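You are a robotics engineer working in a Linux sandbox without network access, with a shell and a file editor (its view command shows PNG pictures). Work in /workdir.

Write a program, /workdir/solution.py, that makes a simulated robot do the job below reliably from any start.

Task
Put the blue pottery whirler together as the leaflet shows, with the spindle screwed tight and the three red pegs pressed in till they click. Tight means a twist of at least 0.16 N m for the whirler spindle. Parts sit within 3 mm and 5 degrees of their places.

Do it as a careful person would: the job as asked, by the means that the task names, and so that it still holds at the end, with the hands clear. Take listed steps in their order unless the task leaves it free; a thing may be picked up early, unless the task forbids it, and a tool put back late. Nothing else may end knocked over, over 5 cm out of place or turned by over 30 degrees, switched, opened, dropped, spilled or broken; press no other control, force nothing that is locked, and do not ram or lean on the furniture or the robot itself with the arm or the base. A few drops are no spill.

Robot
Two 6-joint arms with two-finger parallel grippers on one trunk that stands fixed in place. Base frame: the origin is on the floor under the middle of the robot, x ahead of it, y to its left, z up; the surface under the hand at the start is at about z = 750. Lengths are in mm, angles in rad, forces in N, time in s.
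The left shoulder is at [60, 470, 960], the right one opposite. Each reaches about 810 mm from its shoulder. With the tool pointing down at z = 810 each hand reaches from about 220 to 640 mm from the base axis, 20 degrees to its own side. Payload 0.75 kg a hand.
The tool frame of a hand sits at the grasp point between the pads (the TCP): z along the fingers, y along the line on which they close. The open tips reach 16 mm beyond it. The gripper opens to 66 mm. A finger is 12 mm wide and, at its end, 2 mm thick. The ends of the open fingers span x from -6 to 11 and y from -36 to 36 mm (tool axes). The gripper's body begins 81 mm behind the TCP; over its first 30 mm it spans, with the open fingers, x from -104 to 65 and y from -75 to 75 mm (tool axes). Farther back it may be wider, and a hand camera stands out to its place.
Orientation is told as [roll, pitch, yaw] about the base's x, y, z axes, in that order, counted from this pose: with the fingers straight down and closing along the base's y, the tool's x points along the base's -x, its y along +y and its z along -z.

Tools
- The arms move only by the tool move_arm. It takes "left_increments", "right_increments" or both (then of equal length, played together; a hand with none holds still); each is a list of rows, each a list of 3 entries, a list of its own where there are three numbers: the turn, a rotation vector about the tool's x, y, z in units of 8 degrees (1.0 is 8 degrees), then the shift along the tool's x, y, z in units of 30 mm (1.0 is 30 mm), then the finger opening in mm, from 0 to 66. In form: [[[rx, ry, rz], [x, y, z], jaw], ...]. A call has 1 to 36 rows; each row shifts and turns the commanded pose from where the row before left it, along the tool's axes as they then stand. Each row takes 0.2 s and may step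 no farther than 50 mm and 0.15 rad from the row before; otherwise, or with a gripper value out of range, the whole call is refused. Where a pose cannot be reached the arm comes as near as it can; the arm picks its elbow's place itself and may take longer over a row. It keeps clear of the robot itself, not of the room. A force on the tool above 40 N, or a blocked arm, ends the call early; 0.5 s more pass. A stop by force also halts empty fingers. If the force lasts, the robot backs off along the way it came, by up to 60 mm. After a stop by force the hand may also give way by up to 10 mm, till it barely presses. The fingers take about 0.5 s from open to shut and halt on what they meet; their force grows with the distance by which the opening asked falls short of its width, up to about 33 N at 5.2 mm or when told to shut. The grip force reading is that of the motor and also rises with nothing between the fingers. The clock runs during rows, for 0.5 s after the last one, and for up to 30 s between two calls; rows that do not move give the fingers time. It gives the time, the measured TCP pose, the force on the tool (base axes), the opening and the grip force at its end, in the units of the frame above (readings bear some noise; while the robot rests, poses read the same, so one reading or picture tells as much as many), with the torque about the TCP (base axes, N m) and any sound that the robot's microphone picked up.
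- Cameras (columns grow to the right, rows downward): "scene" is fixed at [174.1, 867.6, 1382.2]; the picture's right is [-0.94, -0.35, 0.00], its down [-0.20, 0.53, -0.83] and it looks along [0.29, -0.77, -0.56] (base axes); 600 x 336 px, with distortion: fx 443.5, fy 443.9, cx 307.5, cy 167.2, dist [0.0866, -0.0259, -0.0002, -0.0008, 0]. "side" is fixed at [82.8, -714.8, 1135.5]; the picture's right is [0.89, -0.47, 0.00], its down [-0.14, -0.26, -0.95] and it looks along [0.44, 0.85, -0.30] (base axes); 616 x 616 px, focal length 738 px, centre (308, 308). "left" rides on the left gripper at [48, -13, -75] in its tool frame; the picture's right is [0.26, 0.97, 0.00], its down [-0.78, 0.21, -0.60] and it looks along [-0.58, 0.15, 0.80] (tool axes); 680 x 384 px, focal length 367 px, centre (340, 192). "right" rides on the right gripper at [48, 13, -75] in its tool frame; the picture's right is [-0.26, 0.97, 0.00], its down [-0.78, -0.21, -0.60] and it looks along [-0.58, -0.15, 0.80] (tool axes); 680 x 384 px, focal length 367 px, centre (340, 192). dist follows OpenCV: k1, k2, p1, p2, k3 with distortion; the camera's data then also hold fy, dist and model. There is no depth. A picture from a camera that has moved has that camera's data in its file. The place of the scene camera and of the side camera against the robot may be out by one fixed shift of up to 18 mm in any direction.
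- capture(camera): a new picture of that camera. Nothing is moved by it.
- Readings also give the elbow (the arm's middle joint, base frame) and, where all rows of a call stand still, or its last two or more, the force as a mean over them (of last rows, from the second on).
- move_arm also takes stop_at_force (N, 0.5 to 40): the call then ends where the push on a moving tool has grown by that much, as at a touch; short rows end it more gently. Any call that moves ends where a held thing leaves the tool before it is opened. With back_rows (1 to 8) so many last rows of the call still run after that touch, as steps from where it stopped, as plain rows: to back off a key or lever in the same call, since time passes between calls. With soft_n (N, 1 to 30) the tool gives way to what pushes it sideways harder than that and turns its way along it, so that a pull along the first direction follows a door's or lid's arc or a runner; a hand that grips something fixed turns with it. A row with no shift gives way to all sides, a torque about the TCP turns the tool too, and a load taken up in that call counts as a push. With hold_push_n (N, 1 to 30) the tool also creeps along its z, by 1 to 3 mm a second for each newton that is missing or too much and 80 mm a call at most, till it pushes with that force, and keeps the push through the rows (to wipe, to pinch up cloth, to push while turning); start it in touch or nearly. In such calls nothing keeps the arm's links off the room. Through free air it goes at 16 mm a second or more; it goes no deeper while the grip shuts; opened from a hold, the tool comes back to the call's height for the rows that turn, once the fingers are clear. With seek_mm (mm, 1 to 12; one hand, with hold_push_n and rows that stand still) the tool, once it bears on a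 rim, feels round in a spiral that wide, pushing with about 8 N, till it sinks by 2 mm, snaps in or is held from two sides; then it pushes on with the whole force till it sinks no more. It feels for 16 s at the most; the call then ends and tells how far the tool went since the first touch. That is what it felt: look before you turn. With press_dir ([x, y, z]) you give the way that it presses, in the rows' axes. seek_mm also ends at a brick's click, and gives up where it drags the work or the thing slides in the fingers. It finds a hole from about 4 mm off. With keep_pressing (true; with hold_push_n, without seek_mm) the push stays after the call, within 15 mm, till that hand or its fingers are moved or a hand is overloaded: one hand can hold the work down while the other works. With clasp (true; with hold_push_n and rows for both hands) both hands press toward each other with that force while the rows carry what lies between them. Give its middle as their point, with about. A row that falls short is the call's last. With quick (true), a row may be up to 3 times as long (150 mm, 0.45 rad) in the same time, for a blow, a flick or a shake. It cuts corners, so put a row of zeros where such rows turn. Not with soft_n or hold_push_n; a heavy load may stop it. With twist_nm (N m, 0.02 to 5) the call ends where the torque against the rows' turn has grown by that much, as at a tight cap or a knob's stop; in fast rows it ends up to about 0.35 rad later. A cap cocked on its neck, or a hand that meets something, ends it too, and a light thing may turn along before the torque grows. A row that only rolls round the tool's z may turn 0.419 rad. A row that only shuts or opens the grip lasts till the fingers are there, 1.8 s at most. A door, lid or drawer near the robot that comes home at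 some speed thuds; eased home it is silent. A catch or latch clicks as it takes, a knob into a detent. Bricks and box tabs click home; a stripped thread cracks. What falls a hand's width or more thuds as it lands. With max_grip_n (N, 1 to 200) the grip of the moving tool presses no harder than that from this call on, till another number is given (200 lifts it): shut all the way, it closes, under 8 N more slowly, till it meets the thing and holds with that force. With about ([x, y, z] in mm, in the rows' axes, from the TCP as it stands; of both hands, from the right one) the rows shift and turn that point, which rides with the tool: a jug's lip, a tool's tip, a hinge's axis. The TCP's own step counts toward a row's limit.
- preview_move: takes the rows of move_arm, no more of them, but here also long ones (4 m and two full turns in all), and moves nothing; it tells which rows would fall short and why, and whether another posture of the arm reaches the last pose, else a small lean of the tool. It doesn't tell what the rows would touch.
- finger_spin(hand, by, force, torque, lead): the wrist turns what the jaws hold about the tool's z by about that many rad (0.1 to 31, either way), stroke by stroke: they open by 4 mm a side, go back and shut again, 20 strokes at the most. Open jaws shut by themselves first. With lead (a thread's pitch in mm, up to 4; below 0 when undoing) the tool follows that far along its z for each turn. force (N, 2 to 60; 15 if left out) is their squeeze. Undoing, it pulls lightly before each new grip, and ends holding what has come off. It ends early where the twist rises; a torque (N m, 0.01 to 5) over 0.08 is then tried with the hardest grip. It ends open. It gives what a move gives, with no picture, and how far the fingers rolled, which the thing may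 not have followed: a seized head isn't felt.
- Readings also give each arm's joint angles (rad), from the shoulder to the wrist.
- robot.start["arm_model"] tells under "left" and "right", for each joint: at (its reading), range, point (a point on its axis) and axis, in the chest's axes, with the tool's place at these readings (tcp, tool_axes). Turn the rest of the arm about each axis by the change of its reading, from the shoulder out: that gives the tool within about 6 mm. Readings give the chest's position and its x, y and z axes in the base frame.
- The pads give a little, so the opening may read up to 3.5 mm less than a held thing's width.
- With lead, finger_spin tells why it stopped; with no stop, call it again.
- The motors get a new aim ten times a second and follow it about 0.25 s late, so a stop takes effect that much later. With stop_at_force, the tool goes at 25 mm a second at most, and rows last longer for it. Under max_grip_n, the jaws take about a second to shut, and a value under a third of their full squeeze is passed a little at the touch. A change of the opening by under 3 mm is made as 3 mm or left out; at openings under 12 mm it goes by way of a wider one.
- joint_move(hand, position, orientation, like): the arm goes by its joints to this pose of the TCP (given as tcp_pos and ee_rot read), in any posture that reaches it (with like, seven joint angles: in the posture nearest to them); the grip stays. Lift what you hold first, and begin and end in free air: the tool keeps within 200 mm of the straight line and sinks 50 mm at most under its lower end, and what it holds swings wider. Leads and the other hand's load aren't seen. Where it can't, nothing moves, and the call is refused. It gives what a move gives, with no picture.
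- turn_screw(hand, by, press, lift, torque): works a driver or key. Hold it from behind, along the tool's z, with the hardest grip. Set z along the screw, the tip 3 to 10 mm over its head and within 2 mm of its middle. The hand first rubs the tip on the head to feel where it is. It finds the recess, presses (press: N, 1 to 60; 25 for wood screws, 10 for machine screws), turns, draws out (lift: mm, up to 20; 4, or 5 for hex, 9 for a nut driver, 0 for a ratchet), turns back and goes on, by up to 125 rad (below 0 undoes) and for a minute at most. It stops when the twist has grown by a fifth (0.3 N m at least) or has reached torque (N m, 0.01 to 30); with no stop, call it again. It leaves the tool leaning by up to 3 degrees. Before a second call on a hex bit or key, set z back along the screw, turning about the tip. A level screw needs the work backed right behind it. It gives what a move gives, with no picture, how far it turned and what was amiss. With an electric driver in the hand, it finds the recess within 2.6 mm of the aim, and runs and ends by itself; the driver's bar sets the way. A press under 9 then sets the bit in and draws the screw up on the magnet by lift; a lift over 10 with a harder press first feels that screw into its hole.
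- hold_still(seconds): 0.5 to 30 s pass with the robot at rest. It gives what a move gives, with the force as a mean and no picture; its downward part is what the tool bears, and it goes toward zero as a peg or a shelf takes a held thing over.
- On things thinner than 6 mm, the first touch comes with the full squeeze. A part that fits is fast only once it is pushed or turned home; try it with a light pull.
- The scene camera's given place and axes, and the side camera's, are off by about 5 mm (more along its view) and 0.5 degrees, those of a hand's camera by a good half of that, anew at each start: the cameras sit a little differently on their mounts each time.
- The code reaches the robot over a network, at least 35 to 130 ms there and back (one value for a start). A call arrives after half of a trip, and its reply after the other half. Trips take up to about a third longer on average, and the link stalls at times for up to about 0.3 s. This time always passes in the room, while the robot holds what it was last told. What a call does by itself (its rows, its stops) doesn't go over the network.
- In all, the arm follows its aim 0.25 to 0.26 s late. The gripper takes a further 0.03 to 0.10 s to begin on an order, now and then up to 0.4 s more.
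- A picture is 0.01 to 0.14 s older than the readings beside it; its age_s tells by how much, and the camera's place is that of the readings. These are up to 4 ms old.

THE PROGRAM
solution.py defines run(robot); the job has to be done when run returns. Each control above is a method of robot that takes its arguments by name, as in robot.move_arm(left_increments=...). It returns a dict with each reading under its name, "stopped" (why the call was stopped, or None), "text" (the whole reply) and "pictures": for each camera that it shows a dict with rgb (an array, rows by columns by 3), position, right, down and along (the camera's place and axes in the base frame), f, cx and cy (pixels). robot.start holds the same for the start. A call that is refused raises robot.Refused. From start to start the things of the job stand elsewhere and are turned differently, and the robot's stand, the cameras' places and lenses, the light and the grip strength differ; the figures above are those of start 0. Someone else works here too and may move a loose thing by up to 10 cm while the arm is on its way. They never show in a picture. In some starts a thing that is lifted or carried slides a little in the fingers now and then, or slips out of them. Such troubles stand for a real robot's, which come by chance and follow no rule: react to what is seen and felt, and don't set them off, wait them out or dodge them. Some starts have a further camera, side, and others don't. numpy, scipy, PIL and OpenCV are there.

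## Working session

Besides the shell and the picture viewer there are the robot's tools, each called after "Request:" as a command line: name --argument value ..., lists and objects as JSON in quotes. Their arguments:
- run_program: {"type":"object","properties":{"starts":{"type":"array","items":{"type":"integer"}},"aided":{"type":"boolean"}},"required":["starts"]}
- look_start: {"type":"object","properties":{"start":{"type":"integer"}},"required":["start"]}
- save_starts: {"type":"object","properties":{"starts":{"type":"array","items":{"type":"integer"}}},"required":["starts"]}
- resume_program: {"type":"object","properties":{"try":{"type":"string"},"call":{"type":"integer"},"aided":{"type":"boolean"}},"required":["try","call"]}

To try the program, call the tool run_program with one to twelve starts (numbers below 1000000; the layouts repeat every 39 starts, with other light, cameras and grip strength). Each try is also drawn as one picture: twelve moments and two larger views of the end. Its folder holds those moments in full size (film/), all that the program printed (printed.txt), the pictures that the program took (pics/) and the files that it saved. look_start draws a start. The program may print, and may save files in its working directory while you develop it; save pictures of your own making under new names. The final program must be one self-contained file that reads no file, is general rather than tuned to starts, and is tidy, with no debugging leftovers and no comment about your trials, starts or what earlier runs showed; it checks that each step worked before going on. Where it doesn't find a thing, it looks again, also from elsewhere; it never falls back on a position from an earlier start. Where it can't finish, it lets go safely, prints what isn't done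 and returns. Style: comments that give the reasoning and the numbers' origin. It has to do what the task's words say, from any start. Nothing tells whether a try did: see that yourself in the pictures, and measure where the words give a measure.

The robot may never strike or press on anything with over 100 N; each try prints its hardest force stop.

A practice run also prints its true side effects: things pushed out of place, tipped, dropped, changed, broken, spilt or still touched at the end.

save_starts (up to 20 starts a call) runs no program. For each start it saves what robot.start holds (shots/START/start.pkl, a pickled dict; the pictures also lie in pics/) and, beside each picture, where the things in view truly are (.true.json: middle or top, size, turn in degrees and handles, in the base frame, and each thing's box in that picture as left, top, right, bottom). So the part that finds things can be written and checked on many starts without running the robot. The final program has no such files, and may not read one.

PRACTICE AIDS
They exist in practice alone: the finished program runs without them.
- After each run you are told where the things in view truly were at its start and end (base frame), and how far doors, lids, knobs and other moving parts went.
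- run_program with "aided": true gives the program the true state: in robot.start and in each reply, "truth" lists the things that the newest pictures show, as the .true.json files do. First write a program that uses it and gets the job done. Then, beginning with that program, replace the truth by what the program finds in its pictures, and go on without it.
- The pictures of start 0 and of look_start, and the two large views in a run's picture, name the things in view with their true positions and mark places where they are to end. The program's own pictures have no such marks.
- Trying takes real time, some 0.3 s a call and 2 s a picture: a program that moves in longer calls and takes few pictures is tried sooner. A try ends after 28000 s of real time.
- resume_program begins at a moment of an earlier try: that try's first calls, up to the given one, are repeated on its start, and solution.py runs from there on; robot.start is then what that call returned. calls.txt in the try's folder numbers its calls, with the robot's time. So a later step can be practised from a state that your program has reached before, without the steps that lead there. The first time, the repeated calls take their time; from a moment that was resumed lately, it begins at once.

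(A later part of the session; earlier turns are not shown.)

```bash
cd /workdir && cat src/p4* src/p5*
```

```text
# ------------------------------------------------------------- keeping clear

class Thing:
    """A part and where it is believed to be; match tells how well the search has borne that out."""

    def __init__(self, shape, pose, match=1.0):
        self.shape, self.pose, self.match = shape, pose, match

    @property
    def middle(self):
        return carry(self.pose, self.shape.middle[None])[0]

    def distance(self, points):
        """Exact enough within 25 mm; farther off, the distance to a ball or box round it."""
        distance = norm(points - self.middle, axis=-1) - self.shape.radius
        near = distance < 100
        if near.any():
            local = carry(inv(self.pose), points[near])
            boxed = np.maximum(self.shape.low - local, local - self.shape.high).max(-1)
            boxed[boxed < 25] = self.shape.distance(local[boxed < 25])
            distance[near] = boxed
        return distance


def finger_points():
    """Points all over a finger's wedge, closest together at its tip."""
    tips, roots = WEDGE[[0, 1, 4, 5]], WEDGE[[2, 3, 6, 7]]
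    shares = np.array([0, 3, 6, 9, 12.5, 16, 20, 24, 29, 35, 42, 50, 58, 68, 78]) / 78
    rings = tips + (roots - tips) * shares[:, None, None]
    return np.concatenate([rings, (rings[:, :2] + rings[:, 2:]) / 2], 1).reshape(-1, 3)


FINGER = np.r_[finger_points(), LUMP]
# The gripper's body in the tool's frame, measured with the other hand's camera:
# the fingers' rail, the camera, the large box opposite it, and the wrist.
BOX = grid([-116, -88, -62], [-24, 0, 24], [-98, -120, -142])
BODY = np.r_[grid([-29, 0, 29], spread(74, 18.5), [-77]), grid([-29, 29], spread(74, 37), [-104]),
             grid([44, 65], [-32, 0, 32], [-74, -96]), BOX, circle(32, -135, 6), circle(32, -170, 6)]
BODY_MARGIN = 7.0  # Covers the gaps between the body's points.
MARGIN = 22.0      # The room kept on the way: a fast arm cuts corners and trails by a centimetre.


def off_line(points, start, end):
    """Distances of points from stretches (one stretch for each set of points)."""
    run, points = (end - start)[:, None], points - start[:, None]
    share = np.clip((points * run).sum(-1) / (run * run).sum(-1), 0, 1)
    return norm(points - share[..., None] * run, axis=-1)


def off_platform(points):
    """The robot's own platform ends at x = 165 and is 100 higher than the table."""
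    return np.maximum(points[..., 0] - 165, points[..., 2] - TABLE - 100)


class Room:
    """What stands on the table, and how a hand gets past it."""

    def __init__(self, things=(), unknown=0.0, wall=None):
        self.things, self.chance = list(things), np.random.default_rng(1)
        self.unknown = unknown  # Things not yet found, or moved since, may lie this high anywhere.
        self.wall = wall        # Till the leaflet is found, it may rise anywhere beyond this x.

    def of(self, shape):
        return [thing for thing in self.things if thing.shape is shape]

    @property
    def front(self):
        """The table is a rectangle that begins at this x or before it: 390 in front of the leaflet."""
        return self.of(LEAFLET)[0].pose[0, 3] - 390

    def distance(self, points, table=True):
        x, _, z = np.moveaxis(points, -1, 0)
        distance = off_platform(points) - 5
        if table:
            # Fingers may come closer to the table than to things: a touch there does no harm.
            # The layer in which unknown things may lie is not forbidden, but counts as tight.
            height = z - TABLE + 2 + np.clip(z - TABLE + 2, 0, 4)
            distance = np.minimum(distance, np.maximum(height - self.unknown, height * MARGIN / (MARGIN + self.unknown)))
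        if self.wall and not self.of(LEAFLET):
            distance = np.minimum(distance, (self.wall - x) * np.cos(30 * DEG) + (z - TABLE) * np.sin(30 * DEG))
        for thing in self.things:
            distance = np.minimum(distance, thing.distance(points))
        return distance

    def clearance(self, arm, q, jaw, load=None):
        """For each posture, the least room round arm, fingers and load."""
        if len(q) > 400:  # In batches, to spare memory.
            jaw = np.broadcast_to(jaw, len(q))
            return np.concatenate([self.clearance(arm, q[k:k + 400], jaw[k:k + 400], load)
                                   for k in range(0, len(q), 400)])
        elbow, wrist, tool = (arm.base() @ link for link in arm.links(q + arm.error[:6]))
        forearm = spot(wrist)[:, None] + (spot(elbow) - spot(wrist))[:, None] * np.array([[0], [0.2], [0.4]])
        fingers = both_fingers(FINGER, np.reshape(jaw, (-1, 1, 1)))
        points = [np.concatenate([carry(tool, finger) for finger in fingers], 1), carry(tool, BODY), forearm]
        margins = [0, BODY_MARGIN, 50]
        if load:
            points, margins = points + [carry(tool @ load.pose, load.shape.skin)], margins + [0]
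        margins = np.repeat(margins, [len(part[0]) for part in points])
        room = (self.distance(np.concatenate(points, 1)) - margins).min(1)
        # The gripper must also stay off its own forearm, upper arm and shoulder, and
        # the robot will not bring it within 22 of the platform, by its own reckoning.
        shoulder = np.tile(spot(arm.shoulder), (len(q), 1))
        slack = np.min([off_line(carry(tool, BOX), spot(elbow), spot(wrist)).min(1) - 42,
                        off_line(points[1], shoulder, spot(elbow)).min(1) - 70,
                        off_line(points[1], shoulder, shoulder - 110 * Z).min(1) - 95,
                        off_platform(carry(arm.told(q), BODY)).min(1) - 22, 100 * (arm.leeway(q) + 0.05)], 0)
        return np.where(slack < 0, np.minimum(slack, room), room)

    @staticmethod
    def low_ways(arm, goal):
        """Ways on which the load goes straight over the table, lowest first: should it slip, it stays there."""
        shares = np.linspace(0, 1, 8)
        q = np.linspace(arm.q, goal, len(shares))
        tools = arm.tool(q)
        middles = carry(tools @ arm.load.pose, arm.load.shape.middle[None])[:, 0]
        straight = np.linspace(middles[0], middles[-1], len(shares))
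        for rise in range(0, 260, 20):
            lifts = np.minimum(rise * np.minimum(4 * np.minimum(shares, 1 - shares), 1),
                               straight[:, 2].max() + rise / 2 - straight[:, 2])
            way = arm.solve(shift(straight + np.outer(lifts, Z) - middles) @ tools)
            if np.abs(way - q).max() < 0.8:  # Else the wrist would flip.
                yield list(way[1:])

    def ways(self, arm, goal):
        """Ways to try: straight in the joints, arching up from the shoulder, or backing into the open first."""
        if arm.load:
            yield from self.low_ways(arm, goal)
        yield [goal]
        for rise, fold in grid([0.12, 0.25, 0.4], [1, 0]):
            high = np.clip(np.array([arm.q, goal]) + [0, -rise, fold * rise, 0, 0, 0], LOWEST, HIGHEST)
            yield from ([high.mean(0), goal], [high[0], goal], [high[1], goal], [*high, goal])
        exits = []
        for end in (arm.q, goal):
            near = np.clip(end + self.chance.normal(size=(120, 6)) * 55 / LEVERS, LOWEST, HIGHEST)
            room = [np.minimum(self.clearance(arm, end + share * (near - end), arm.width, arm.load), 70 * share)
                    for share in (0.25, 0.5, 1)]
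            exits.append(near[np.argsort(-np.sum(room, 0))[:3]])
        for first, last in itertools.product(*exits):
            middle = (first + last) / 2
            yield from ([first, last, goal], [first, np.r_[middle[0], PARKED[1:3], middle[3:]], last, goal],
                        [first, np.r_[first[0], PARKED[1:]], np.r_[last[0], PARKED[1:]], last, goal])

    def route(self, arm, goal):
        """Postures that lead the arm to goal and the pace that suits them, or None.

        Near a tight end the way may be as tight. Where no way has the full margin,
        half of it will do for an arm that goes slowly.
        """
        ends = self.clearance(arm, np.array([arm.q, goal]), arm.width, arm.load) - 2.5
        if ends[1] < -4:
            return None
        for margin, pace in ((MARGIN, 30 if arm.load else 44), (MARGIN / 2, 14)):
            for way in self.ways(arm, goal):
                steps = np.concatenate([np.linspace(a, b, 3 + int(np.abs((b - a) * LEVERS).sum() / margin))
                                        for a, b in zip([arm.q] + way, way)])
                from_ends = np.abs((steps[:, None] - [arm.q, goal]) * LEVERS).max(2)
                needed = np.minimum(margin, (ends + margin / 150 * from_ends).min(1))
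                if all((self.clearance(arm, steps[part], arm.width, arm.load) >= needed[part]).all()
                       for part in (slice(2, None, 4), slice(None))):
                    return way, pace
        return None


LEVERS = np.array([500, 500, 380, 180, 200, 100])  # Roughly how far the gripper goes per rad of each joint.
PARKED = np.array([0.0, -0.5, 2.0, 0.0, 1.6, 0.0])  # Hand high in front of its own shoulder.


# ---------------------------------------------------------------- arm control

# Measured on the joints: friction holds each one still until its aim is
# DEADBAND away, gravity draws it SAG off its aim, and each new aim lands JITTER
# off at random.
DEADBAND = np.array([5, 12.8, 6.5, 4, 2, 8]) / 1000
SAG = np.array([0, 10, 16, 0, 0, 0]) / 1000
JITTER = 0.003
STIFFNESS = np.array([150, 265, 215, 50, 95, 15]) * 1000.0  # N mm per rad: motor torque against lag.


class Arm(Chain):
    """Drives one arm along joint paths, making up for friction and sag."""

    def __init__(self, robot, name):
        super().__init__(name)
        self.robot, self.name = robot, name
        self.jaw, self.sag, self.deadband = OPEN, SAG, DEADBAND
        self.other = None
        self.clicked = False  # Whether a click has been heard since the last grip.
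        self.load = self.hold = None  # What the fingers hold (its pose in the tool's frame), and how.
        self.wood = np.array([0.42, 0.13])  # The table's tints in this camera, till they are measured.
        self.read(robot.start)
        self.aim, self.adrift = self.q.copy(), True

    def read(self, reply):
        told = shift(reply[self.name + '_tcp_pos'])
        told[:3, :3] = Rotation.from_euler('xyz', reply[self.name + '_ee_rot']).as_matrix()
        self.q = self.untold(told @ FINGERS_DOWN)
        self.width, self.twist = reply[self.name + '_width'], reply[self.name + '_torque'][2]
        self.reply = reply

    def report(self, reply):
        """A resting arm creeps too, so each reply is read for both."""
        self.read(reply)
        self.other.read(reply)
        self.clicked |= any(sound in str(reply.get('heard')) for sound in ('click', 'snap'))

    @property
    def pose(self):
        return self.tool(self.q)

    def rows(self, poses):
        """move_arm rows that lead through these commanded poses."""
        steps = between(np.eye(4), inv(poses[:-1]) @ poses[1:])
        return [[(step[3:] / (8 * DEG)).tolist(), (step[:3] / 30).tolist(), float(self.jaw)] for step in steps]

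    def play(self, aims, **options):
        """Send joint aims as rows; tells whether all of them ran."""
        rows = self.rows(self.told(np.array([self.aim, *aims])))
        for first in range(0, len(rows), 36):
            self.report(self.robot.move_arm(**{self.name + '_increments': rows[first:first + 36]}, **options))
            if self.reply['stopped']:
                self.aim, self.adrift = self.q.copy(), True  # A stop leaves the command about where the arm is.
                return False
        self.aim = np.array(aims[-1])
        return True

    def anchor(self):
        """Rows are only steps from the robot's command, which is about a degree off
        the readings at the start and after a stop. joint_move sets it exactly."""
        self.adrift, told = False, self.told(self.q - SAG)
        orientation = Rotation.from_matrix((told @ inv(FINGERS_DOWN))[:3, :3]).as_euler('xyz')
        self.report(self.robot.joint_move(hand=self.name, position=spot(told).tolist(), orientation=orientation.tolist(),
                                          like=self.reply[self.name + '_joint angles']))
        self.aim, self.sag = self.untold(told), SAG

    def paced(self, start, end, pace):
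        """Aims from start to end, at most pace mm and pace / 330 rad apart."""
        fine = self.told(np.linspace(start, end, 20))
        steps = between(fine[:-1], fine[1:])
        effort = 19 * max(norm(steps[:, :3], axis=1).max(), 330 * norm(steps[:, 3:], axis=1).max()) / pace
        if effort < 3:
            return list(np.linspace(start, end, int(effort) + 2)[1:])
        speeds = np.r_[0.4, np.ones(int(effort)), 0.5, 0.2]  # Ease in and out, so nothing swings.
        return list(start + np.outer(np.cumsum(speeds) / speeds.sum(), end - start))

    def go(self, path, pace, free=True, bend=0.0):
        """Go through these postures (free: touching nothing)."""
        aims, here, aim = [], self.q, self.aim
        for goal in path:
            # A moving joint's aim leads by the deadband; a resting one's sits in its middle.
            way = np.sign(goal - here) * (np.abs(goal - here) > 0.001)
            lead = way * self.deadband - self.sag + bend
            aims += self.paced(aim, goal + lead, pace)
            here, aim = goal, goal + lead
        before = self.q
        if not self.play(aims):
            raise Trouble(self.reply['stopped'])
        if free:
            # What a joint has fallen short by tells its sag and friction in this posture.
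            short = np.clip(goal - self.q, -0.012, 0.012)
            stuck = np.abs(self.q - before) < 0.001
            short = np.where(stuck, way * np.maximum(np.abs(short), 0.004), short)
            self.sag = np.clip(self.sag - 0.38 * short, -0.06, 0.06)
            self.deadband = np.clip(self.deadband + 0.15 * short * way, 0.6 * DEADBAND, 1.7 * DEADBAND)

    def levers(self, point):
        """For each joint, how a point of the tool shifts and turns per rad."""
        return between(self.pose @ shift(point), self.tool(self.q + 1e-4 * np.eye(6)) @ shift(point)) / 1e-4

    def settle(self, goal, point=(0, 0, 0), within=0.7, tries=10, height=1.0, free=True):
        """Inch on till a point of the tool is where goal has it; gives what is left of the way.

        Each joint that is moved adds its jitter, so only those are moved that gain more than
        they risk. A degree of turn counts as half a millimetre, a millimetre of height as height.
        """
        scale, tip = np.diag([1, 1, height] + [0.5 / DEG] * 3), shift(point)
        for attempt in range(tries + 1):
            miss = between(self.pose @ tip, goal @ tip) @ scale
            # Toward the end, one more step is less and less likely to do better.
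            if norm(miss) < within * (1 + 2 * (attempt / tries) ** 2) or attempt == tries:
                return miss
            levers, choices = (self.levers(point) @ scale).T, []
            for chosen in grid(*[(0, 1)] * 6)[1:]:
                steps = np.linalg.lstsq(levers * chosen, miss, rcond=0.02)[0]
                risk = (chosen * (JITTER * norm(levers, axis=0)) ** 2).sum()
                choices.append((norm(miss - levers @ steps) ** 2 + 0.4 * risk, steps))
            self.go([self.q + min(choices, key=lambda choice: choice[0])[1]], 15, free)

    def steer(self, point, step, force):
        """Shift a point of the tool a little by the shoulder, whose jitter is nearly vertical, and the smooth wrist."""
        levers = self.levers(point)[:, :3].T * [0, 1, 0, 1, 1, 0]
        self.go([self.q + np.linalg.pinv(levers, 0.05) @ step], 4, False, self.bend(force, point))

    def grip(self, jaw, rows=3, **options):
        """Set the fingers and give them time."""
        self.jaw = jaw
        return self.play([self.aim] * rows, **options)

    def bend(self, force, point):
        """How far beyond the joints their aims must lie for a point of the tool to push with this force."""
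        return self.levers(point)[:, :3] @ force / STIFFNESS

    def roll(self, goal, step, **options):
        """Turn the wrist's last joint alone to this aim; tells whether it ran unstopped."""
        aims = np.tile(self.aim, (int(abs(goal - self.aim[5]) / step) + 1, 1))
        aims[:, 5] = np.linspace(self.aim[5], goal, len(aims) + 1)[1:]
        return self.play(aims, **options)
```

```bash
cd /workdir && cat src/p8*
```

```text
# ------------------------------------------------------ taking and laying down

ASTRAY = 5.5  # A load that is this far beside where it was aimed has slid off, not in.


class Hands(Eyes):
    """Takes parts up, lowers them onto things and lets them go."""

    def line(self, arm, goal, pace=20.0, **options):
        """Move the tool straight to a pose."""
        start = arm.pose
        step = between(start, goal)
        shares = np.linspace(0, 1, 2 + int(norm(step[:3]) / 28))[1:]
        arm.go(arm.solve(nudge(start, np.outer(shares, step))), pace, **options)

    def besides(self, thing):
        return [other for other in self.room.things if other is not thing]

    @staticmethod
    def refit(thing, view, reach=8.0, turns=(0.0,), prior=None):
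        """Fit a standing or lying part to a new view, near where it was."""
        poses = nudge(thing.pose, np.outer(turns, np.eye(6)[5]))
        offsets = grid(spread(reach, 1.3), spread(reach, 1.3), [0])
        guess = best_poses([view], thing.shape, poses, offsets, 1.2, 1)[0][1]
        return Fit(thing.shape, guess, [view], resting(thing.shape) if prior is None else prior, 2)

    def grasp(self, arm, thing, hold, spin):
        """Look at a part from close by and grip it."""
        arm.jaw = OPEN
        arm.shunned.append(thing.pose @ spin @ hold.entry)  # Till it has worked.
        self.travel(arm, arm.solve(thing.pose @ spin @ hold.entry @ LAST_LOOK))
        turns = spread(12, 6) * DEG if thing.shape in (PEG, SPINDLE, HEAD) else [0.0]
        # Other pegs would lend a peg their colour, and the foot is partly hidden by what is on it.
        view = self.look(arm).past([other for other in self.besides(thing) if other.shape is PEG or thing.shape is FOOT])
        fit = self.refit(thing, view, turns=turns)
        TRACE('before', thing, fit)
        if thing.shape is PEG and self.refit(Thing(PEG, fit.pose @ END_FOR_END), view, 2).worth > fit.worth:
            raise Missing(thing, 'seems to lie the other way round')
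        if fit.match < 0.5 or fit.tint < 0.45:
            raise Missing(thing)
        thing.pose = fit.pose if thing.shape is HEAD else aligned(fit.pose, thing.pose)
        goal = thing.pose @ spin @ hold.entry
        arm.jaw = hold.jaw
        self.line(arm, goal @ shift(-18 * Z))
        arm.settle(goal @ shift(-14 * Z), hold.pad, 1.3)
        self.line(arm, goal @ shift(-1 * Z), 8, free=False)
        miss = arm.settle(goal, hold.pad, 1.3, tries=4, free=False)
        TRACE('at', miss[:3], arm.force)
        if norm(miss[:3]) > 4.5:
            raise Trouble(f'the fingers are held up on their way to the {thing.shape.name}')
        arm.grip(0, 4)
        TRACE('gripped', arm.width, between(arm.pose, goal)[:3], arm.force)
        self.room.things.remove(thing)
        # Where the hand has missed its aim, the part lies off it the other way, except between the pads.
        off = spot(inv(arm.pose) @ goal) * [1, 0, 1]
        arm.load, arm.hold, arm.bare_sag = Thing(thing.shape, shift(off) @ inv(spin @ hold.tool)), hold, arm.sag
        arm.load.part, arm.clicked = thing, False
        if not self.holds(arm):
            self.let_go(arm, thing.pose)
            raise Missing(thing, 'is not between the fingers')
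        arm.shunned.pop()

    def take(self, arm, thing, hold, spin):
        self.grasp(arm, thing, hold, spin)
        self.line(arm, shift(55 * Z) @ arm.pose)
        TRACE('lifted', arm.width, arm.force, arm.sag * 1000)
        self.check_grip(arm)

    @staticmethod
    def holds(arm):
        # The pads give by up to 3.5, and a hexagon may turn from its corners onto its flats.
        return -7 < arm.width - arm.hold.thickness < 3.5

    def check_grip(self, arm):
        if not self.holds(arm):
            raise Trouble(f'the {arm.load.shape.name} has slipped')

    def see_load(self, arm, view):
        """Fit the held part to a view; tells whether it has moved. It can only slide or swing between the pads."""
        load, pad, views = arm.load, arm.hold.pad, [view]
        swings = view.tool @ shift(pad) @ turn(Y, spread(20, 4) * DEG) @ shift(-pad) @ load.pose
        rolls = turn(Z, spread(30, 10) * DEG if load.shape is SPINDLE else [0.0])
        offsets = grid(spread(9, 1), [0], spread(7.5, 1.5)) @ view.tool[:3, :3].T
        if load.shape is PEG:
            # Seen end on, a peg is easily mixed up with the bosses and pegs behind it, so its red edges count twice.
            alone = view.past(self.room.of(PEG), load=False)
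            views = [alone, alone.only('red')]
        pinched = doubt([3, 0.5, 3, 1, 6, 1], view.tool)
        guesses = best_poses(views, load.shape, (swings[:, None] @ rolls).reshape(-1, 4, 4), offsets, 0.8, 5)
        fits = [Fit(load.shape, guess, views, pinched, 1.5) for _, guess in guesses]
        # Mostly it sits as before, so a fit that asks for a change has to be the better by that much.
        before = view.tool @ load.pose
        fits.append(Fit(load.shape, before, views, doubt([0.02] * 6), 1.5))
        fit = max(fits, key=lambda fit: fit.worth - norm(between(before, fit.pose) / np.repeat([100, 2], 3)))
        TRACE('load', load, inv(view.tool) @ fit.pose, fit)
        if load.shape is PEG and Fit(PEG, fit.pose @ END_FOR_END, views, pinched, 2.5).worth > fit.worth + 0.05:
            load.pose = load.pose @ END_FOR_END
            raise Trouble('the peg is held the wrong way round')
        if fit.match < 0.45 or (load.shape is PEG and fit.tint < 0.75):
            raise Trouble(f'the {load.shape.name} does not lie in the fingers as it should')
        load.pose = view.load.pose = inv(view.tool) @ fit.pose
        return norm(spot(fit.pose) - spot(before)) > 2.5 or fit.pose[:3, 2] @ before[:3, 2] < np.cos(4 * DEG)

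    def best_put(self, arm, places):
        """The one of places that the load is best put at, spun as suits the hand."""
        count = 3 if arm.load.shape is HEAD else 72
        costs, spins = best_spins(arm, count, places, [inv(arm.load.pose)], [arm.hold.jaw], self.room.things)
        if np.isinf(costs.min(initial=np.inf)):
            raise Trouble(f'no way to put the {arm.load.shape.name} down')
        return places[costs.argmin()] @ spins[costs.argmin(), 0]

    @staticmethod
    def hover(arm, place, point, within):
        """Bring a point of the load to where place has it, or a little over or under."""
        arm.settle(place @ inv(arm.load.pose), carry(arm.load.pose, point[None])[0], within, height=0.35)
        TRACE('hover', between(place @ shift(point), arm.pose @ arm.load.pose @ shift(point))[:3])

    @staticmethod
    def feel_in(arm, place, point):
        """Lower a point of the load plumb into an opening that it meets at place; gives its offset from there.

        Where the rim holds it up, it feels round in a spiral with a push of a few newtons;
        about 7 N would swing it in the pads. Under a push the arm slides outward more readily
        than inward, so it starts a millimetre toward its shoulder.
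        """
        held, inward = carry(arm.load.pose, point[None]), unit((spot(arm.shoulder) - spot(place)) * [1, 1, 0])

        def offset():
            return (carry(arm.pose, held) - carry(place, point[None]))[0]

        here, plumb, stalls, probes = offset(), inward, 0, 0
        # The spindle comes to rest on its thread, only 2 deep.
        while here[2] > -4.5 and norm(here[:2]) < ASTRAY and stalls < {SPINDLE: 3, PEG: 7}.get(arm.load.shape, 12):
            probe = (0.9 + 0.17 * probes) * carry(turn(Z, 150 * DEG * (stalls - 1)), inward[None])[0] * bool(probes)
            across = (plumb + probe - here) * [1, 1, 0]
            push = (1.5 + 0.15 * stalls) * bool(stalls)
            arm.steer(held[0], across - (1.5 if stalls else 3) * Z, push * (unit(probe) - Z))
            before, here = here, offset()
            if here[2] > before[2] - 0.6:
                stalls, probes = stalls + 1, probes + (here[2] < 3)
            elif probes:
                plumb, probes = here if here[2] < -0.5 else plumb, 0
            TRACE('dip', here, probe[:2], arm.force, arm.width)
        return here

    def lower(self, arm, place, low, step=4.0):
        """Step the load straight down till it is at low over its place or sinks no more; gives its height."""
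        def height():
            return spot(arm.pose @ arm.load.pose)[2] - spot(place)[2]

        stalls = 0
        while height() > low and stalls < 3:
            before = height()
            # A stalled step is repeated a little longer, which pushes a few newtons harder.
            aim = max(before - step, low - 2) - 1.5 * stalls
            self.line(arm, shift(aim * Z) @ place @ inv(arm.load.pose), 10, free=False)
            stalls = stalls + 1 if height() > before - 0.7 else 0
            TRACE('lower', spot(arm.pose @ arm.load.pose) - spot(place), arm.force, arm.width, arm)
        return height()

    def let_go(self, arm, pose):
        """Open the fingers, note the part at pose, and back off along the tool."""
        thing, tool = arm.load.part, arm.pose
        arm.grip(arm.hold.jaw, 4)
        thing.pose, arm.load, arm.sag = pose, None, arm.bare_sag
        self.room.things.append(thing)
        TRACE('released', between(tool, arm.pose)[:3])
        self.line(arm, tool @ shift(-24 * Z), 12)
        arm.jaw = OPEN
        self.line(arm, tool @ LAST_LOOK)

    def lay_down(self, arm, rests):
        """Lay the load on the table, in the handiest of these poses."""
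        on_table = rests[spot(rests)[:, 2] < TABLE + BOARD_TOP]  # From the board a part may roll off.
        # Where the fingertips reach below the part, it has to fall the last bit.
        for choice, fall in ((on_table, 0), (rests, 0), (on_table, 7), (rests, 7)):
            try:
                rest = self.best_put(arm, shift(fall * Z) @ choice)
                break
            except Trouble:
                pass
        else:
            raise Trouble(f'no place to lay the {arm.load.shape.name} down')
        arm.shunned.append(rest @ inv(arm.load.pose))
        self.travel(arm, arm.solve(shift(50 * Z) @ rest @ inv(arm.load.pose)))
        self.line(arm, shift(14 * Z) @ rest @ inv(arm.load.pose))
        self.lower(arm, rest, 0.0, 7)
        arm.shunned.pop()
        off = spot(arm.pose @ arm.load.pose) - spot(rest)
        self.let_go(arm, shift(np.r_[off[:2], -fall]) @ rest)

    def empty(self, arm):
        """Lay down whatever the hand still holds; how that sits in the fingers is no longer sure."""
        if arm.load:
            self.lay_down(arm, shift(2 * Z) @ free_places(self.arms, self.room.things, arm.load.shape))

    def back_off(self, arm):
        """After trouble, draw a hand back into the open; gives the part that has slipped out of it, if any."""
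        arm.grip(arm.jaw, 2)
        gone = None
        if arm.load and (arm.width < 3 or arm.load.shape is FOOT):
            gone, held = arm.load.part, arm.pose @ arm.load.pose
            gone.pose = shift(spot(held) - spot(gone.pose)) @ gone.pose
            arm.load, arm.sag = None, arm.bare_sag
        if not arm.load and arm.jaw == 0:
            arm.grip(min(arm.width + 14, OPEN))
        for _ in range(2):
            if self.room.clearance(arm, arm.q[None], arm.width, arm.load)[0] < 14:
                # A load may be on the shaft or in a hole; empty fingers leave the way they came.
                goal = shift(40 * Z) @ arm.pose if arm.load else arm.pose @ shift(-35 * Z)
                if arm.leeway(arm.solve(goal)) > -0.1:
                    self.line(arm, goal, 12)
        return gone
```

```bash
cd /workdir && sed -n 1,310p src/p9*
```

```text
# -------------------------------------------------------------------- the job

# Heights over the table in the finished whirler: each part rests on the one below.
SPINDLE_SEAT = FOOT_TOP - HEX_BOTTOM
SPINDLE_START = SPINDLE_SEAT + 7  # Where the thread begins to take.
SHAFT_TOP = SPINDLE_SEAT + SPINDLE_TOP
HEAD_SEAT = SPINDLE_SEAT + HEX_TOP + 2 * THICKNESS[WASHER] + THICKNESS[BALL_RING]


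class Job(Hands):
    """The steps of the leaflet."""

    def __init__(self, robot):
        super().__init__(robot)
        self.stack = []  # The parts that are on the foot.
        self.head = None  # The head, once it is among them.
        self.astray = []  # Parts that have to be found again.
        self.undone = ['spindle screwed tight', 'first washer', 'ball ring', 'second washer', 'head',
                       'first peg', 'second peg', 'third peg']

    def seat(self, height):
        return shift(spot(self.foot.pose) + height * Z)

    def look_at_whirler(self, arm, near=None):
        """Look at the whirler past whatever the hand holds, from a posture near this one if one is given."""
        for attempt in range(4):
            mark = self.head or self.foot
            if near is None or attempt % 2:
                q = self.stands(arm, mark.middle + 25 * Z, (170, 260), 60, 25, 3000)
            else:
                q = near + self.chance.normal(size=(3000, 6)) * 75 / LEVERS
                q = q[arm.leeway(q) > 0.02]
            optics, cameras = self.optics, arm.camera(q)
            pixels = optics.pixels(carry(inv(cameras), carry(mark.pose, mark.shape.skin[::2])))
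            shown = optics.look_up(optics.between_fingers(arm, arm.width if arm.load else OPEN, arm.load), pixels).mean(1)
            sight = spot(cameras) - mark.middle
            costs = (-4 * shown + norm(sight, axis=1) / 150 + np.abs(unit(sight)[:, 2] - 0.75) * 2
                     + np.abs((q - (arm.q if near is None else near)) * LEVERS).max(1) / 250)
            if arm.load:  # No hand gets at what falls close behind the whirler, or off the table.
                held = spot(arm.tool(q))
                reach = apart(held, spot(arm.shoulder)) - apart(mark.middle, spot(arm.shoulder))
                costs += np.clip(reach / 70 + 0.3, 0, 1) + np.maximum(self.room.front + 110 - held[:, 0], 0) / 40
            for view in self.views[-2:]:  # What one picture has left in doubt, another from there would too.
                costs += 0.8 * np.exp(-(norm(spot(cameras) - view.eye, axis=1) / 60) ** 2)
            if not self.go_to_best(arm, q, costs):
                raise Trouble('no place to see the whirler from')
            view = self.look(arm)
            if self.see_whirler(view):
                return view
            if attempt or not arm.load:  # A load may just have been in the way.
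                self.find_whirler()
        raise Trouble('the whirler does not show clearly')

    def see_whirler(self, view):
        """Bring the places of the foot and all that is on it up to date, if the view shows it."""
        if self.head:
            fit = self.refit(self.head, view.past([]), 6, spread(60, 3) * DEG, doubt([10, 10, 1.5, 1, 1, 15]))
        else:
            level = Thing(FOOT, shift(np.r_[self.foot.middle[:2], TABLE]))
            fit = self.refit(level, view.past(self.stack), 6)
        TRACE('whirler', self.head or self.foot, fit)
        seen = fit.match > 0.5 and fit.tint > 0.45 and fit.match * fit.visible > 0.11
        if seen:
            self.move_whirler(fit.pose)
            # The head looks the same after a third of a turn, but for the pegs that are in.
            pegs = np.reshape([part.middle for part in self.stack if part.shape is PEG], (-1, 3))
            poses = fit.pose @ turn(Z, around(3))
            red = view.look_up(view.colour('red'), view.project(carry(poses @ inv(fit.pose), pegs)), 0.3).sum(1)
            if red.max() > red[0] + 0.8:
                self.move_whirler(poses[red.argmax()])
        return seen

    def move_whirler(self, pose):
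        """Note that the whirler's widest part has this pose."""
        mark = self.head or self.foot
        step = between(mark.pose, pose) * [1, 1, 1, 0, 0, mark is self.head]
        change = nudge(mark.pose, step) @ inv(mark.pose)
        for thing in [self.foot] + self.stack:
            onto_axis = shift(np.r_[(spot(pose) - spot(thing.pose))[:2], step[2]])
            thing.pose = (change if thing.shape in (HEAD, PEG) else onto_axis) @ thing.pose

    def find_whirler(self):
        mark, things = self.head or self.foot, self.room.things
        self.room.things = [thing for thing in things if thing not in [self.foot] + self.stack]
        try:
            tall = max(carry(thing.pose, thing.shape.skin)[:, 2].max() for thing in [self.foot] + self.stack) - TABLE
            self.move_whirler(self.look_for(mark.shape, [HEAD_SEAT if self.head else 0], mark.middle, tall)[0])
        finally:
            self.room.things = things if self.foot in things else things + [self.foot]

    def fetch(self, thing, places):
        """Take a part in a grip that suits one of places, laying it down first if need be; gives the arm."""
        for _ in range(4):
            arm, hold, spin, rest = plan(self.arms, thing, places, self.besides(thing), self.besides(thing))
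            if rest is None:
                # The hand looks at the whirler from about where it will work, while it has nothing to drop.
                costs, spins = best_spins(arm, 72, places, [hold.tool], [hold.jaw], self.besides(thing))
                tools = places @ spins[:, 0] @ hold.tool
                self.look_at_whirler(arm, arm.solve(shift(60 * Z) @ tools[costs.argmin()]))
            self.take(arm, thing, hold, spin)
            if rest is None:
                return arm
            self.lay_down(arm, rest[None])
        raise Trouble(f'no good grip on the {thing.shape.name}')

    def insert(self, arm, places, entry, point):
        """Start the load into or onto the whirler, which its point meets entry above one of places.

        Gives that place, and how far the load has gone in.
        """
        for attempt in range(4):
            view = self.look_at_whirler(arm, arm.q) if attempt else self.look(arm)
            self.check_grip(arm)
            self.see_load(arm, view)
            place = self.best_put(arm, places())
            arm.shunned.append(place @ inv(arm.load.pose))
            self.travel(arm, arm.solve(shift((entry + 22) * Z) @ place @ inv(arm.load.pose)))
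            self.hover(arm, shift((entry + 10) * Z) @ place, point, 2.0)
            # One picture of both from here leaves out what the calibration has missed.
            view = self.look(arm)
            self.check_grip(arm)
            if self.see_load(arm, view) and arm.load.shape is SPINDLE:
                continue  # It has slid, and against the foot its mirroring sides show too faintly to say how.
            mark = self.head or self.foot
            group = Group([mark] + [thing for thing in [self.foot] + self.stack if thing is not mark])
            fit = Fit(group, mark.pose, [view.past([])], doubt([1, 1, 0.7, 0.2, 0.2, 2 if self.head else 0.01]), 1.5)
            TRACE('group', between(mark.pose, fit.pose) * [1, 1, 1, 57, 57, 57], fit.match, fit.visible)
            if fit.match > 0.4:
                place = fit.pose @ inv(mark.pose) @ place
            elif fit.match < 0.25 < fit.visible:
                continue  # The whirler has been moved since the last look.
            place = aligned(shift(spot(place)), arm.pose @ arm.load.pose)
            self.hover(arm, shift((entry + 4) * Z) @ place, point, 1.0)
            off = self.feel_in(arm, shift(entry * Z) @ place, point)
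            TRACE('inserted', entry, off)
            if -off[2] > {SPINDLE: 1, PEG: 1.5}.get(arm.load.shape, 2.5) and norm(off[:2]) < ASTRAY:
                arm.shunned.pop()
                # Sight and touch are about equally good, so the place is taken half way between them.
                return shift(off * [0.5, 0.5, 0]) @ place, -off[2]
            self.line(arm, shift(25 * Z) @ arm.pose, 12)
        raise Trouble(f'the {arm.load.shape.name} does not go into its place')

    def height_on_shaft(self, part, height, view):
        """How far over its seat at this height a view shows a ring or the head on the shaft, or None."""
        if part.shape is HEAD:
            turns = turn(Z, HEAD.headings)
        else:  # A ring may hang askew.
            turns = turn(np.r_[[0 * Z], circle(10 * DEG, 0, 6), circle(21 * DEG, 0, 10)])
        rises = grid([0], [0], np.arange(-1, SHAFT_TOP - height + 2))
        fits = [Fit(part.shape, guess, [view], doubt([1.5, 1.5, 2, 4, 4, 10]), 2)
                for _, guess in best_poses([view], part.shape, self.seat(height) @ turns, rises, 1, 2)]
        fit = max(fits, key=lambda fit: fit.match)
        TRACE('on shaft', height, fit)
        rise = spot(fit.pose)[2] - spot(self.seat(height))[2]
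        if fit.match < 0.5 or fit.tint < 0.45 or rise < -3.5:
            return None
        part.pose = fit.pose
        return rise

    def comb_down(self, part, height):
        """Push a ring or the head that hangs on the shaft down to its seat, with a finger on each side."""
        arm, top = self.left, height + part.shape.high[2]
        arm.jaw = 23
        # If it hangs askew, one finger has to meet its high side.
        across = np.arctan2(part.pose[1, 2], part.pose[0, 2]) + np.array([-0.5, 0.5]) * np.pi
        tools = self.seat(top + FINGERTIP) @ turn(Z, across) @ FINGERS_DOWN @ shift(-PAD_X * X)
        goal = tools[np.abs(arm.solve(tools)[:, 5]).argmin()]
        rise = max(SHAFT_TOP, part.middle[2] - TABLE + part.shape.high[2]) - top + 10
        self.travel(arm, arm.solve(shift((rise + 25) * Z) @ goal))
        arm.settle(shift(rise * Z) @ goal, within=1.2)
        for left in np.arange(rise, -6, -6):
            self.line(arm, shift(left * Z) @ goal, 10, free=False)
        self.line(arm, shift((rise + 25) * Z) @ goal)

    def seated(self, part, height):
        """Look whether a ring or the head is on the shaft, and if so see that it is all the way down."""
        for attempt in range(4):
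            others = self.besides(part)
            self.room.things = others + [Thing(part.shape, self.seat(SHAFT_TOP))]
            try:
                distances = (220, 280) if part.shape is HEAD else (150, 210)
                q = self.stands(self.left, spot(self.seat(height + 20)), distances, 55, 25, 3000)
                if not self.go_to_best(self.left, q, np.abs((q - self.left.q) * LEVERS).max(1)):
                    raise Trouble('no place to see the whirler from')
            finally:
                self.room.things = others
            rise = self.height_on_shaft(part, height, self.look(self.left))
            if rise is not None and rise < 2.5:
                return True
            if rise is not None:
                self.room.things.append(part)
                self.comb_down(part, height)
            elif attempt:
                return False
        raise Lost(f'the {part.shape.name} is jammed on the shaft')

    def head_places(self):
        """The head is put on with no boss right behind the shaft, where the left hand reaches worst."""
        x, y, _ = spot(self.left.shoulder) - self.foot.middle
        return self.seat(HEAD_SEAT) @ turn(Z, np.arctan2(y, x) + np.array([0, 15, 30]) * DEG)

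    def slip_on(self, part, height):
        """Slide a ring or the head down the shaft to this height."""
        def places():
            return self.head_places() if part.shape is HEAD else self.seat(height)[None]

        if part not in self.stack:
            self.bring_within(585)  # Here the hand may lean, so it reaches a little farther than for the spindle.
            arm = self.fetch(part, places())
            entry = SHAFT_TOP - height
            place, depth = self.insert(arm, places, entry, 0 * Z)
            # A ring that has swung in the pads would only be wedged tighter by more pushing.
            left = entry - depth if depth < 4.5 else self.lower(arm, place, entry - 9)
            if left < entry - 8:
                left = self.lower(arm, place, 2, 12)
            TRACE('left', left)
            self.let_go(arm, shift(left * Z) @ place)
            rise = self.height_on_shaft(part, height, self.look(arm))
            if (left > 3 or rise is None or rise > 2.5) and not self.seated(part, height):
                raise Missing(part)
            self.note_on_whirler(part, height)

    def note_on_whirler(self, part, height):
        part.pose = aligned(self.seat(height), part.pose)
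        self.room.things = self.besides(part) + [part]
        self.stack.append(part)
        if part.shape is HEAD:
            self.head = part

    def loose_pins(self):
        return [part for part in self.room.of(PEG) + self.room.of(SPINDLE) if part not in self.stack]

    def stretch(self):
        return apart(self.foot.middle, spot(self.left.shoulder))

    def mount_place(self, stretch):
        """A place for the foot, about this far from the left shoulder, to which it can be pulled."""
        here, shoulder = spot(self.foot.pose), spot(self.left.shoulder)
        places = here + grid(spread(200, 8), spread(200, 8), [0])
        places = places[(places[:, 0] > self.room.front + 60) & (np.abs(apart(places, shoulder) - stretch) < 15)]
        ways = np.linspace(here, places, 12)[2:]
        # Small parts can be taken out of the way; the others must be passed by.
        large = Room([thing for thing in self.room.things if thing.shape in (BOARD, HEAD)])
        small = Room(self.loose_pins() + self.room.of(LEAFLET))
        tight = [np.maximum(need - room.distance(ways + height * Z, table=False), 0).max(0)
                 for room, height, need in ((large, 12, 85), (large, 33, 85), (small, 8, 85))]
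        return places[(apart(places, here) + 20 * tight[0] + 20 * tight[1] + 0.5 * tight[2]).argmin()]

    def relay(self, part, places, later):
        """Move a part, if need be, to where it can be fetched for one of places when these things stand round it."""
        for _ in range(3):
            arm, hold, spin, rest = plan(self.arms, part, places, self.besides(part), later)
            if rest is None:
                return
            self.take(arm, part, hold, spin)
            self.lay_down(arm, rest[None])

    def clear_way(self, place):
        """Move the spindle and the pegs out of the foot's way to place."""
        feet = [Thing(FOOT, pose) for pose in shift(np.linspace(spot(self.foot.pose), place, 5)[1:])]
        for part in self.loose_pins():
            if Room(feet).distance(carry(part.pose, part.shape.skin), table=False).min() < 8:
                places = place + (BOSSES + (HEAD_SEAT - PEG_SHOULDER) * Z if part.shape is PEG else [SPINDLE_START * Z])
                self.relay(part, shift(places), [thing for thing in self.besides(part) if thing is not self.foot] + feet)

    def ready_pegs(self):
        """The head on the whirler will bar the way to pegs behind it, so those are moved first."""
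        head = Thing(HEAD, self.head_places()[1])
        for peg in self.room.of(PEG):
            later = [thing for thing in self.besides(peg) if thing.shape is not HEAD] + [head]
            self.relay(peg, head.pose @ shift(BOSSES - PEG_SHOULDER * Z), later)

    def drag_foot(self, place):
        """The foot is too heavy to lift, but it slides when pulled by its boss with about 20 N."""
        arm, holds = self.left, HOLDS[FOOT]
        poses = shift(np.linspace(spot(self.foot.pose), place, 3))
        tools = poses[:, None, None] @ turn(Z, around(72)) @ np.array([hold.tool for hold in holds])[:, None]
        passed = [thing for thing in self.besides(self.foot) if thing not in self.stack]
        costs = (effort(arm, tools[0], holds[0].jaw, self.besides(self.foot), 0.01)
                 + effort(arm, tools[1:], holds[0].jaw, passed, 0.01).sum(0))
        how, spin = np.unravel_index(costs.argmin(), costs.shape)
        TRACE('drag', place, costs.min(), holds[how])
        if np.isinf(costs.min()):
            raise Trouble('no way to pull the foot within reach')
        self.grasp(arm, self.foot, holds[how], turn(Z, around(72)[spin]))
        goal = shift(place - spot(self.foot.pose)) @ arm.pose
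        for _ in range(30):
            way = between(arm.pose, goal)
            if norm(way[:2]) < 8:
                break
            pull = arm.bend(15 * unit(way[:3] * [1, 1, 0]), arm.hold.pad)
            left = way * [1, 1, 0, 0, 0, 0] * max(1 - 20 / norm(way[:2]), 0)  # After a step of 20.
            self.line(arm, nudge(goal, -left), 6, free=False, bend=pull)
            TRACE('pull', between(arm.pose, goal)[:3], arm.force, arm.width)
            self.check_grip(arm)
        self.line(arm, arm.pose, 6, free=False)
        self.let_go(arm, shift(np.r_[spot(arm.pose @ arm.load.pose)[:2], TABLE]))
        self.move_whirler(self.foot.pose)
        self.look_at_whirler(arm)

    def bring_within(self, reach):
        """Pull the foot nearer if it stands farther than this from the left shoulder."""
        for _ in range(4):
            if self.stretch() < reach:
                return
            place = self.mount_place(reach - 31)
            self.clear_way(place)
            self.drag_foot(place)
        raise Trouble('the foot does not come within reach')
```

```bash
cd /workdir && sed -n 310,620p src/p9*
```

```text
    def stand_spindle(self, spindle):
        """Set the spindle's thread into the foot's hole, where it stands by itself."""
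        def places():
            return self.seat(SPINDLE_START)[None]

        arm = self.fetch(spindle, places())
        self.let_go(arm, self.insert(arm, places, FOOT_TOP - SPINDLE_TIP - SPINDLE_START, SPINDLE_TIP * Z)[0])
        self.stack.append(spindle)

    def height_in_foot(self, spindle, view):
        """Fit the spindle's height and the turn of its hexagon; gives how far it is from home, or None."""
        poses = self.seat(SPINDLE_SEAT) @ turn(Z, around(60)[:10])
        guess = best_poses([view], SPINDLE, poses, grid(spread(3, 1), spread(3, 1), np.arange(-1, 9.5)), 1, 1)[0][1]
        fit = Fit(SPINDLE, guess, [view], doubt([0.5, 0.5, 3, 2, 2, 10]), 1.5)
        TRACE('spindle', fit)
        if fit.match < 0.5:
            return None
        left = spot(fit.pose)[2] - spot(self.seat(SPINDLE_SEAT))[2]
        spindle.pose = aligned(shift(spot(fit.pose) + max(-left, 0) * Z), fit.pose)
        return left

    def find_in_foot(self, spindle):
        """Look from up to three sides for the spindle in the foot; gives how far it is from home, or None."""
        for _ in range(3):
            left = self.height_in_foot(spindle, self.look_at_whirler(self.left))
            if left is not None:
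                return left
        return None

    def after_stroke(self, spindle):
        left = self.height_in_foot(spindle, self.look(self.left))
        if left is None:
            raise Trouble('the spindle is not where the hand has turned it')
        return left

    def over_spindle(self, spindle, tips, spins, roll):
        """The left hand's pose on the spindle's axis with its fingertips at this height on it, nearest to a roll."""
        tools = spindle.pose @ shift((tips + FINGERTIP) * Z) @ turn(Z, spins) @ FINGERS_DOWN
        return tools[np.abs(self.left.solve(tools)[:, 5] - roll).argmin()]

    def run_down(self, spindle):
        """Start the thread by the shaft, in strokes of the wrist.

        It has 7 to go at 1.5 a turn, so a stroke of 5.4 rad makes 1.3. The shaft would
        roll out of the pads as the thread comes home, so this ends well before that.
        """
        arm = self.left
        arm.jaw = OPEN
        self.travel(arm, arm.solve(self.over_spindle(spindle, HEX_TOP + 6, around(72), 2.7) @ LAST_LOOK))
        arm.jaw = 34
        self.line(arm, self.over_spindle(spindle, HEX_TOP + 18, around(72), 2.7))
        for _ in range(4):
            arm.settle(self.over_spindle(spindle, HEX_TOP + 7, around(720), 2.7), within=1.0)
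            arm.grip(0)
            free = arm.roll(-2.7, 0.2, twist_nm=0.12)
            TRACE('stroke', arm.width, arm.twist, arm.force, free)
            arm.grip(44)
            if not free:
                break
            arm.roll(2.7, 0.4)
            if self.after_stroke(spindle) < 2.7:
                break
        self.line(arm, shift(55 * Z) @ arm.pose)

    def twist_home(self):
        """Turn the gripped hexagon on for one stroke; tells whether it has become tight.

        The twist reading holds about 0.13 N m of the wrist's own friction and as
        much noise. So 0.42 in the mean of three is well over the 0.16 asked for, and
        not much more can be had: the foot turns along on the table.
        """
        arm, twists, stopped = self.left, [], False
        # The stroke takes several calls, and each minds only how the twist grows during it.
        for goal in np.linspace(arm.aim[5], -2.0, 4)[1:]:
            stopped = stopped or not arm.roll(goal, 0.06, twist_nm=0.15) or arm.twist > 0.24
        while stopped and len(twists) < 16 and not (len(twists) > 2 and np.mean(twists[-3:]) > 0.42):
            arm.roll(arm.aim[5] - 0.02 * (arm.twist < 0.5), 0.03)
            twists.append(arm.twist)
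            TRACE('tighten', arm.q[5], (arm.aim[5] - arm.q[5]) * 1000, arm.twist)
        arm.roll(arm.q[5], 0.05)
        return stopped and np.mean(twists[-3:]) > 0.34

    def tighten(self, spindle):
        """Turn the spindle home by its hexagon, on which the pads cannot slip; a stroke makes 1 mm."""
        arm = self.left
        for _ in range(12):
            goal = self.over_spindle(spindle, HEX_BOTTOM + 4, around(6) + 30 * DEG, 2.2)
            arm.jaw = OPEN
            self.travel(arm, arm.solve(shift(60 * Z) @ goal))
            arm.jaw = 48
            self.line(arm, shift(20 * Z) @ goal)
            arm.settle(goal, within=1.2)
            arm.grip(0, 4)
            TRACE('hex', arm.width)
            tight = self.twist_home()
            arm.grip(48)
            self.line(arm, shift(30 * Z) @ arm.pose)
            arm.jaw = OPEN
            self.line(arm, shift(25 * Z) @ arm.pose)
            left = self.after_stroke(spindle)
            TRACE('home', tight, left)
            if tight and left < 3:
                return
        raise Trouble('the spindle does not get tight')

    def mount_spindle(self, spindle):
        self.bring_within(556)  # So far the arm reaches with its wrist 400 over the table, upright over the spindle.
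        if spindle not in self.stack:
            self.stand_spindle(spindle)
        left = self.find_in_foot(spindle)
        if left is None:
            raise Missing(spindle)
        if left > 4.5:
            self.run_down(spindle)
        self.tighten(spindle)

    def free_bosses(self):
        places = self.head.pose @ shift(BOSSES - PEG_SHOULDER * Z)
        pegs = [part for part in self.stack if part.shape is PEG]
        return places[[all(apart(spot(place), peg.middle) > 20 for peg in pegs) for place in places]]

    def press(self, arm, home):
        """Push the held peg down toward home, harder and harder, and let it go; tells whether it has clicked."""
        goal, tip = home @ inv(arm.load.pose), carry(arm.load.pose, PEG_TIP * Z[None])[0]
        for force in range(6, 31, 3):  # The task's range for push fits.
            height = spot(arm.pose)[2] - spot(goal)[2]
            if arm.clicked or height < -6:  # So deep, the fingers must be sliding.
                break
            if force > 10 and height > 7:  # 9 N take a peg down to its catch.
                raise Trouble('the peg stands beside its hole')
            self.line(arm, shift((height - 1.5) * Z) @ goal, 4, free=False, bend=arm.bend(-force * Z, tip))
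            TRACE('press', force, between(goal, arm.pose) * [1, 1, 1, 57, 57, 57], arm.force, arm.width, arm.clicked)
        self.line(arm, shift((spot(arm.pose) - spot(goal)) * Z) @ goal, 4, free=False)
        if not arm.clicked:
            self.see_load(arm, self.look(arm))
            off = between(home, arm.pose @ arm.load.pose)
            if off[2] < -4.5 or norm(off[3:5]) > 10 * DEG:
                raise Trouble('the peg is not in its hole')
        self.let_go(arm, home)
        return arm.clicked

    def height_in_boss(self, peg, places, view):
        """How far over its home a view shows a peg in one of these bosses, or None."""
        fits = [Fit(PEG, best_poses([view], PEG, place[None], grid([0], [0], np.arange(-1, 13)), 1, 1)[0][1],
                    [view], doubt([1, 1, 2, 2, 2, 1]), 1.5) for place in places]
        fit, place = max(zip(fits, places), key=lambda pair: pair[0].match * pair[0].tint)
        TRACE('in boss', between(place, fit.pose)[:3], fit)
        if fit.match < 0.4 or fit.tint < 0.6:
            return None
        peg.pose = shift((spot(fit.pose) - spot(place)) * Z) @ place
        return spot(peg.pose)[2] - spot(place)[2]

    def press_in(self, peg):
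        """Set a peg into a free boss, if it is not yet in one, and press it till it has clicked and sits home."""
        arm, clicked = self.left, False
        if peg not in self.stack:
            arm = self.fetch(peg, self.free_bosses())
            home, _ = self.insert(arm, self.free_bosses, PEG_SHOULDER - PEG_TIP, PEG_TIP * Z)
            clicked = self.press(arm, home)
            self.stack.append(peg)
        for presses in range(4):
            view = self.look_at_whirler(arm)
            homes = self.head.pose @ shift(BOSSES - PEG_SHOULDER * Z)
            rise = self.height_in_boss(peg, homes[[apart(spot(homes), peg.middle).argmin()]], view)
            if rise is None:
                raise Missing(peg)
            # A peg that has not clicked stands 3 high. If the click went unheard, it is home after a second push.
            if (clicked and rise < 2.5) or (presses and rise < 1.5):
                return
            # It was pushed askew. Standing free in its hole, it is upright for a new grip.
            arm, hold, spin, _ = plan(self.arms, peg, peg.pose[None], self.besides(peg), self.besides(peg))
            self.grasp(arm, peg, hold, spin)
            self.stack.remove(peg)
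            clicked |= self.press(arm, shift(-rise * Z) @ arm.pose @ arm.load.pose)
            self.stack.append(peg)
        raise Trouble('the peg does not click')

    def find_again(self, part):
        """Find a part that was moved or has fallen."""
        if part is self.foot:
            return self.find_whirler()
        self.room.things = self.besides(part)
        if part in self.stack:
            self.stack.remove(part)
        # What was last over the whirler may have dropped into its place.
        height, off_axis = self.next_height(), apart(part.middle, self.foot.middle)
        if part.shape in (WASHER, BALL_RING, HEAD) and off_axis < 25 and self.seated(part, height):
            return self.note_on_whirler(part, height)
        if part.shape is PEG and self.head and off_axis < 90:
            view = self.look_at_whirler(self.left)
            if self.height_in_boss(part, self.free_bosses(), view) is not None:
                self.room.things.append(part)
                return self.stack.append(part)
        if part.shape is SPINDLE and off_axis < 25:
            part.pose = self.seat(SPINDLE_START)
            self.room.things.append(part)
            if self.find_in_foot(part) is not None:
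                return self.stack.append(part)
            self.room.things.remove(part)
        pose, views = self.look_for(part.shape, RING_LEVELS if part.shape in THICKNESS else [0], part.middle, fallen=True)
        board, = self.room.of(BOARD)
        rings = [ring for ring in self.room.things + [part] if on_post(ring) and board.distance(ring.middle[None]) < 12]
        part.pose = pose
        self.room.things.append(part)
        if on_post(part) and apart(carry(board.pose, POSTS), part.middle).min() > 8:
            # A ring that sits at a post's height, but not on a known post, has been moved with its board.
            moved = self.find_board(part, views)
            if moved is not None:
                for ring in rings:
                    ring.pose = pose if ring is part else moved @ inv(board.pose) @ ring.pose
                board.pose = moved

    def next_height(self):
        return SPINDLE_SEAT + HEX_TOP + sum(THICKNESS.get(part.shape, 0) for part in self.stack)

    def make_room(self, part):
        """Take the loose head away from a part that no grip can get at, or else pull the foot away from it."""
        for head in self.room.of(HEAD) if not self.head else []:
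            if part is not head and apart(part.middle, head.middle) < 200:  # So far it can bar a leaning hand.
                self.empty(self.fetch(head, self.head_places()))
            elif apart(part.middle, self.foot.middle) < 200:
                self.bring_within(max(self.stretch() - 40, 430))

    def recover(self, trouble):
        """Get back to empty hands, with the place of every part known."""
        if isinstance(trouble, Missing) and trouble.thing not in self.astray:
            self.astray.append(trouble.thing)
        for arm in self.arms:
            self.astray += filter(None, [self.back_off(arm)])
        for arm in self.arms:
            self.empty(arm)
        if isinstance(trouble, Hemmed):
            self.make_room(trouble.thing)
        while self.astray:
            self.find_again(self.astray[0])
            del self.astray[0]

    def attempt(self, step, *arguments):
        """Do a step; after trouble, put things right and do it again."""
        last = None
        for _ in range(12):
            try:
                if last:
                    self.recover(last)
                return step(*arguments)
            except (Trouble, self.robot.Refused, ValueError) as trouble:  # A fit to nothing is a ValueError.
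                print(f'Trouble: {trouble}')
                TRACE('trouble', trouble, where())
                last = trouble
        raise Lost('the trouble does not end')

    def finish(self, step, *arguments):
        """Do the next step of the leaflet."""
        self.attempt(step, *arguments)
        print(f'Done: {self.undone.pop(0)}')
        TRACE('step', self)

    def assemble(self):
        self.attempt(self.calibrate)
        self.attempt(self.survey)
        TRACE('things', *self.room.things)
        TRACE('step', self)
        room = self.room
        (spindle,), (ring,), (head,), washers = room.of(SPINDLE), room.of(BALL_RING), room.of(HEAD), room.of(WASHER)
        self.finish(self.mount_spindle, spindle)
        for part in (washers[0], ring, washers[1]):
            self.finish(self.slip_on, part, self.next_height())
        self.attempt(self.ready_pegs)
        self.finish(self.slip_on, head, HEAD_SEAT)
        # The right hand reaches only the bosses on its own side, so its pegs go first.
        for peg in sorted(room.of(PEG), key=lambda peg: peg.middle[1]):
            self.finish(self.press_in, peg)

    def withdraw(self):
        """End with both hands empty and clear of everything."""
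        def release(arm):
            if arm.load:  # There was no place to lay it, so it is set on whatever lies below.
                self.lower(arm, shift(np.r_[arm.pose[:2, 3], TABLE] - spot(arm.pose)) @ arm.pose @ arm.load.pose, 0, 7)
                self.let_go(arm, arm.pose @ arm.load.pose)

        for arm in self.arms:
            for step in (self.back_off, self.empty, release, lambda arm: self.travel(arm, PARKED)):
                try:
                    step(arm)
                except (Trouble, self.robot.Refused, ValueError) as trouble:
                    print(f'Trouble: {trouble}')


def run(robot):
    job = Job(robot)
    try:
        job.assemble()
    except Exception as reason:  # Whatever has gone wrong, the hands still have to let go safely.
        print(f'Giving up: {reason}. Not done: {", ".join(job.undone)}.')
        TRACE('crash', repr(reason), where())
    job.withdraw()
```

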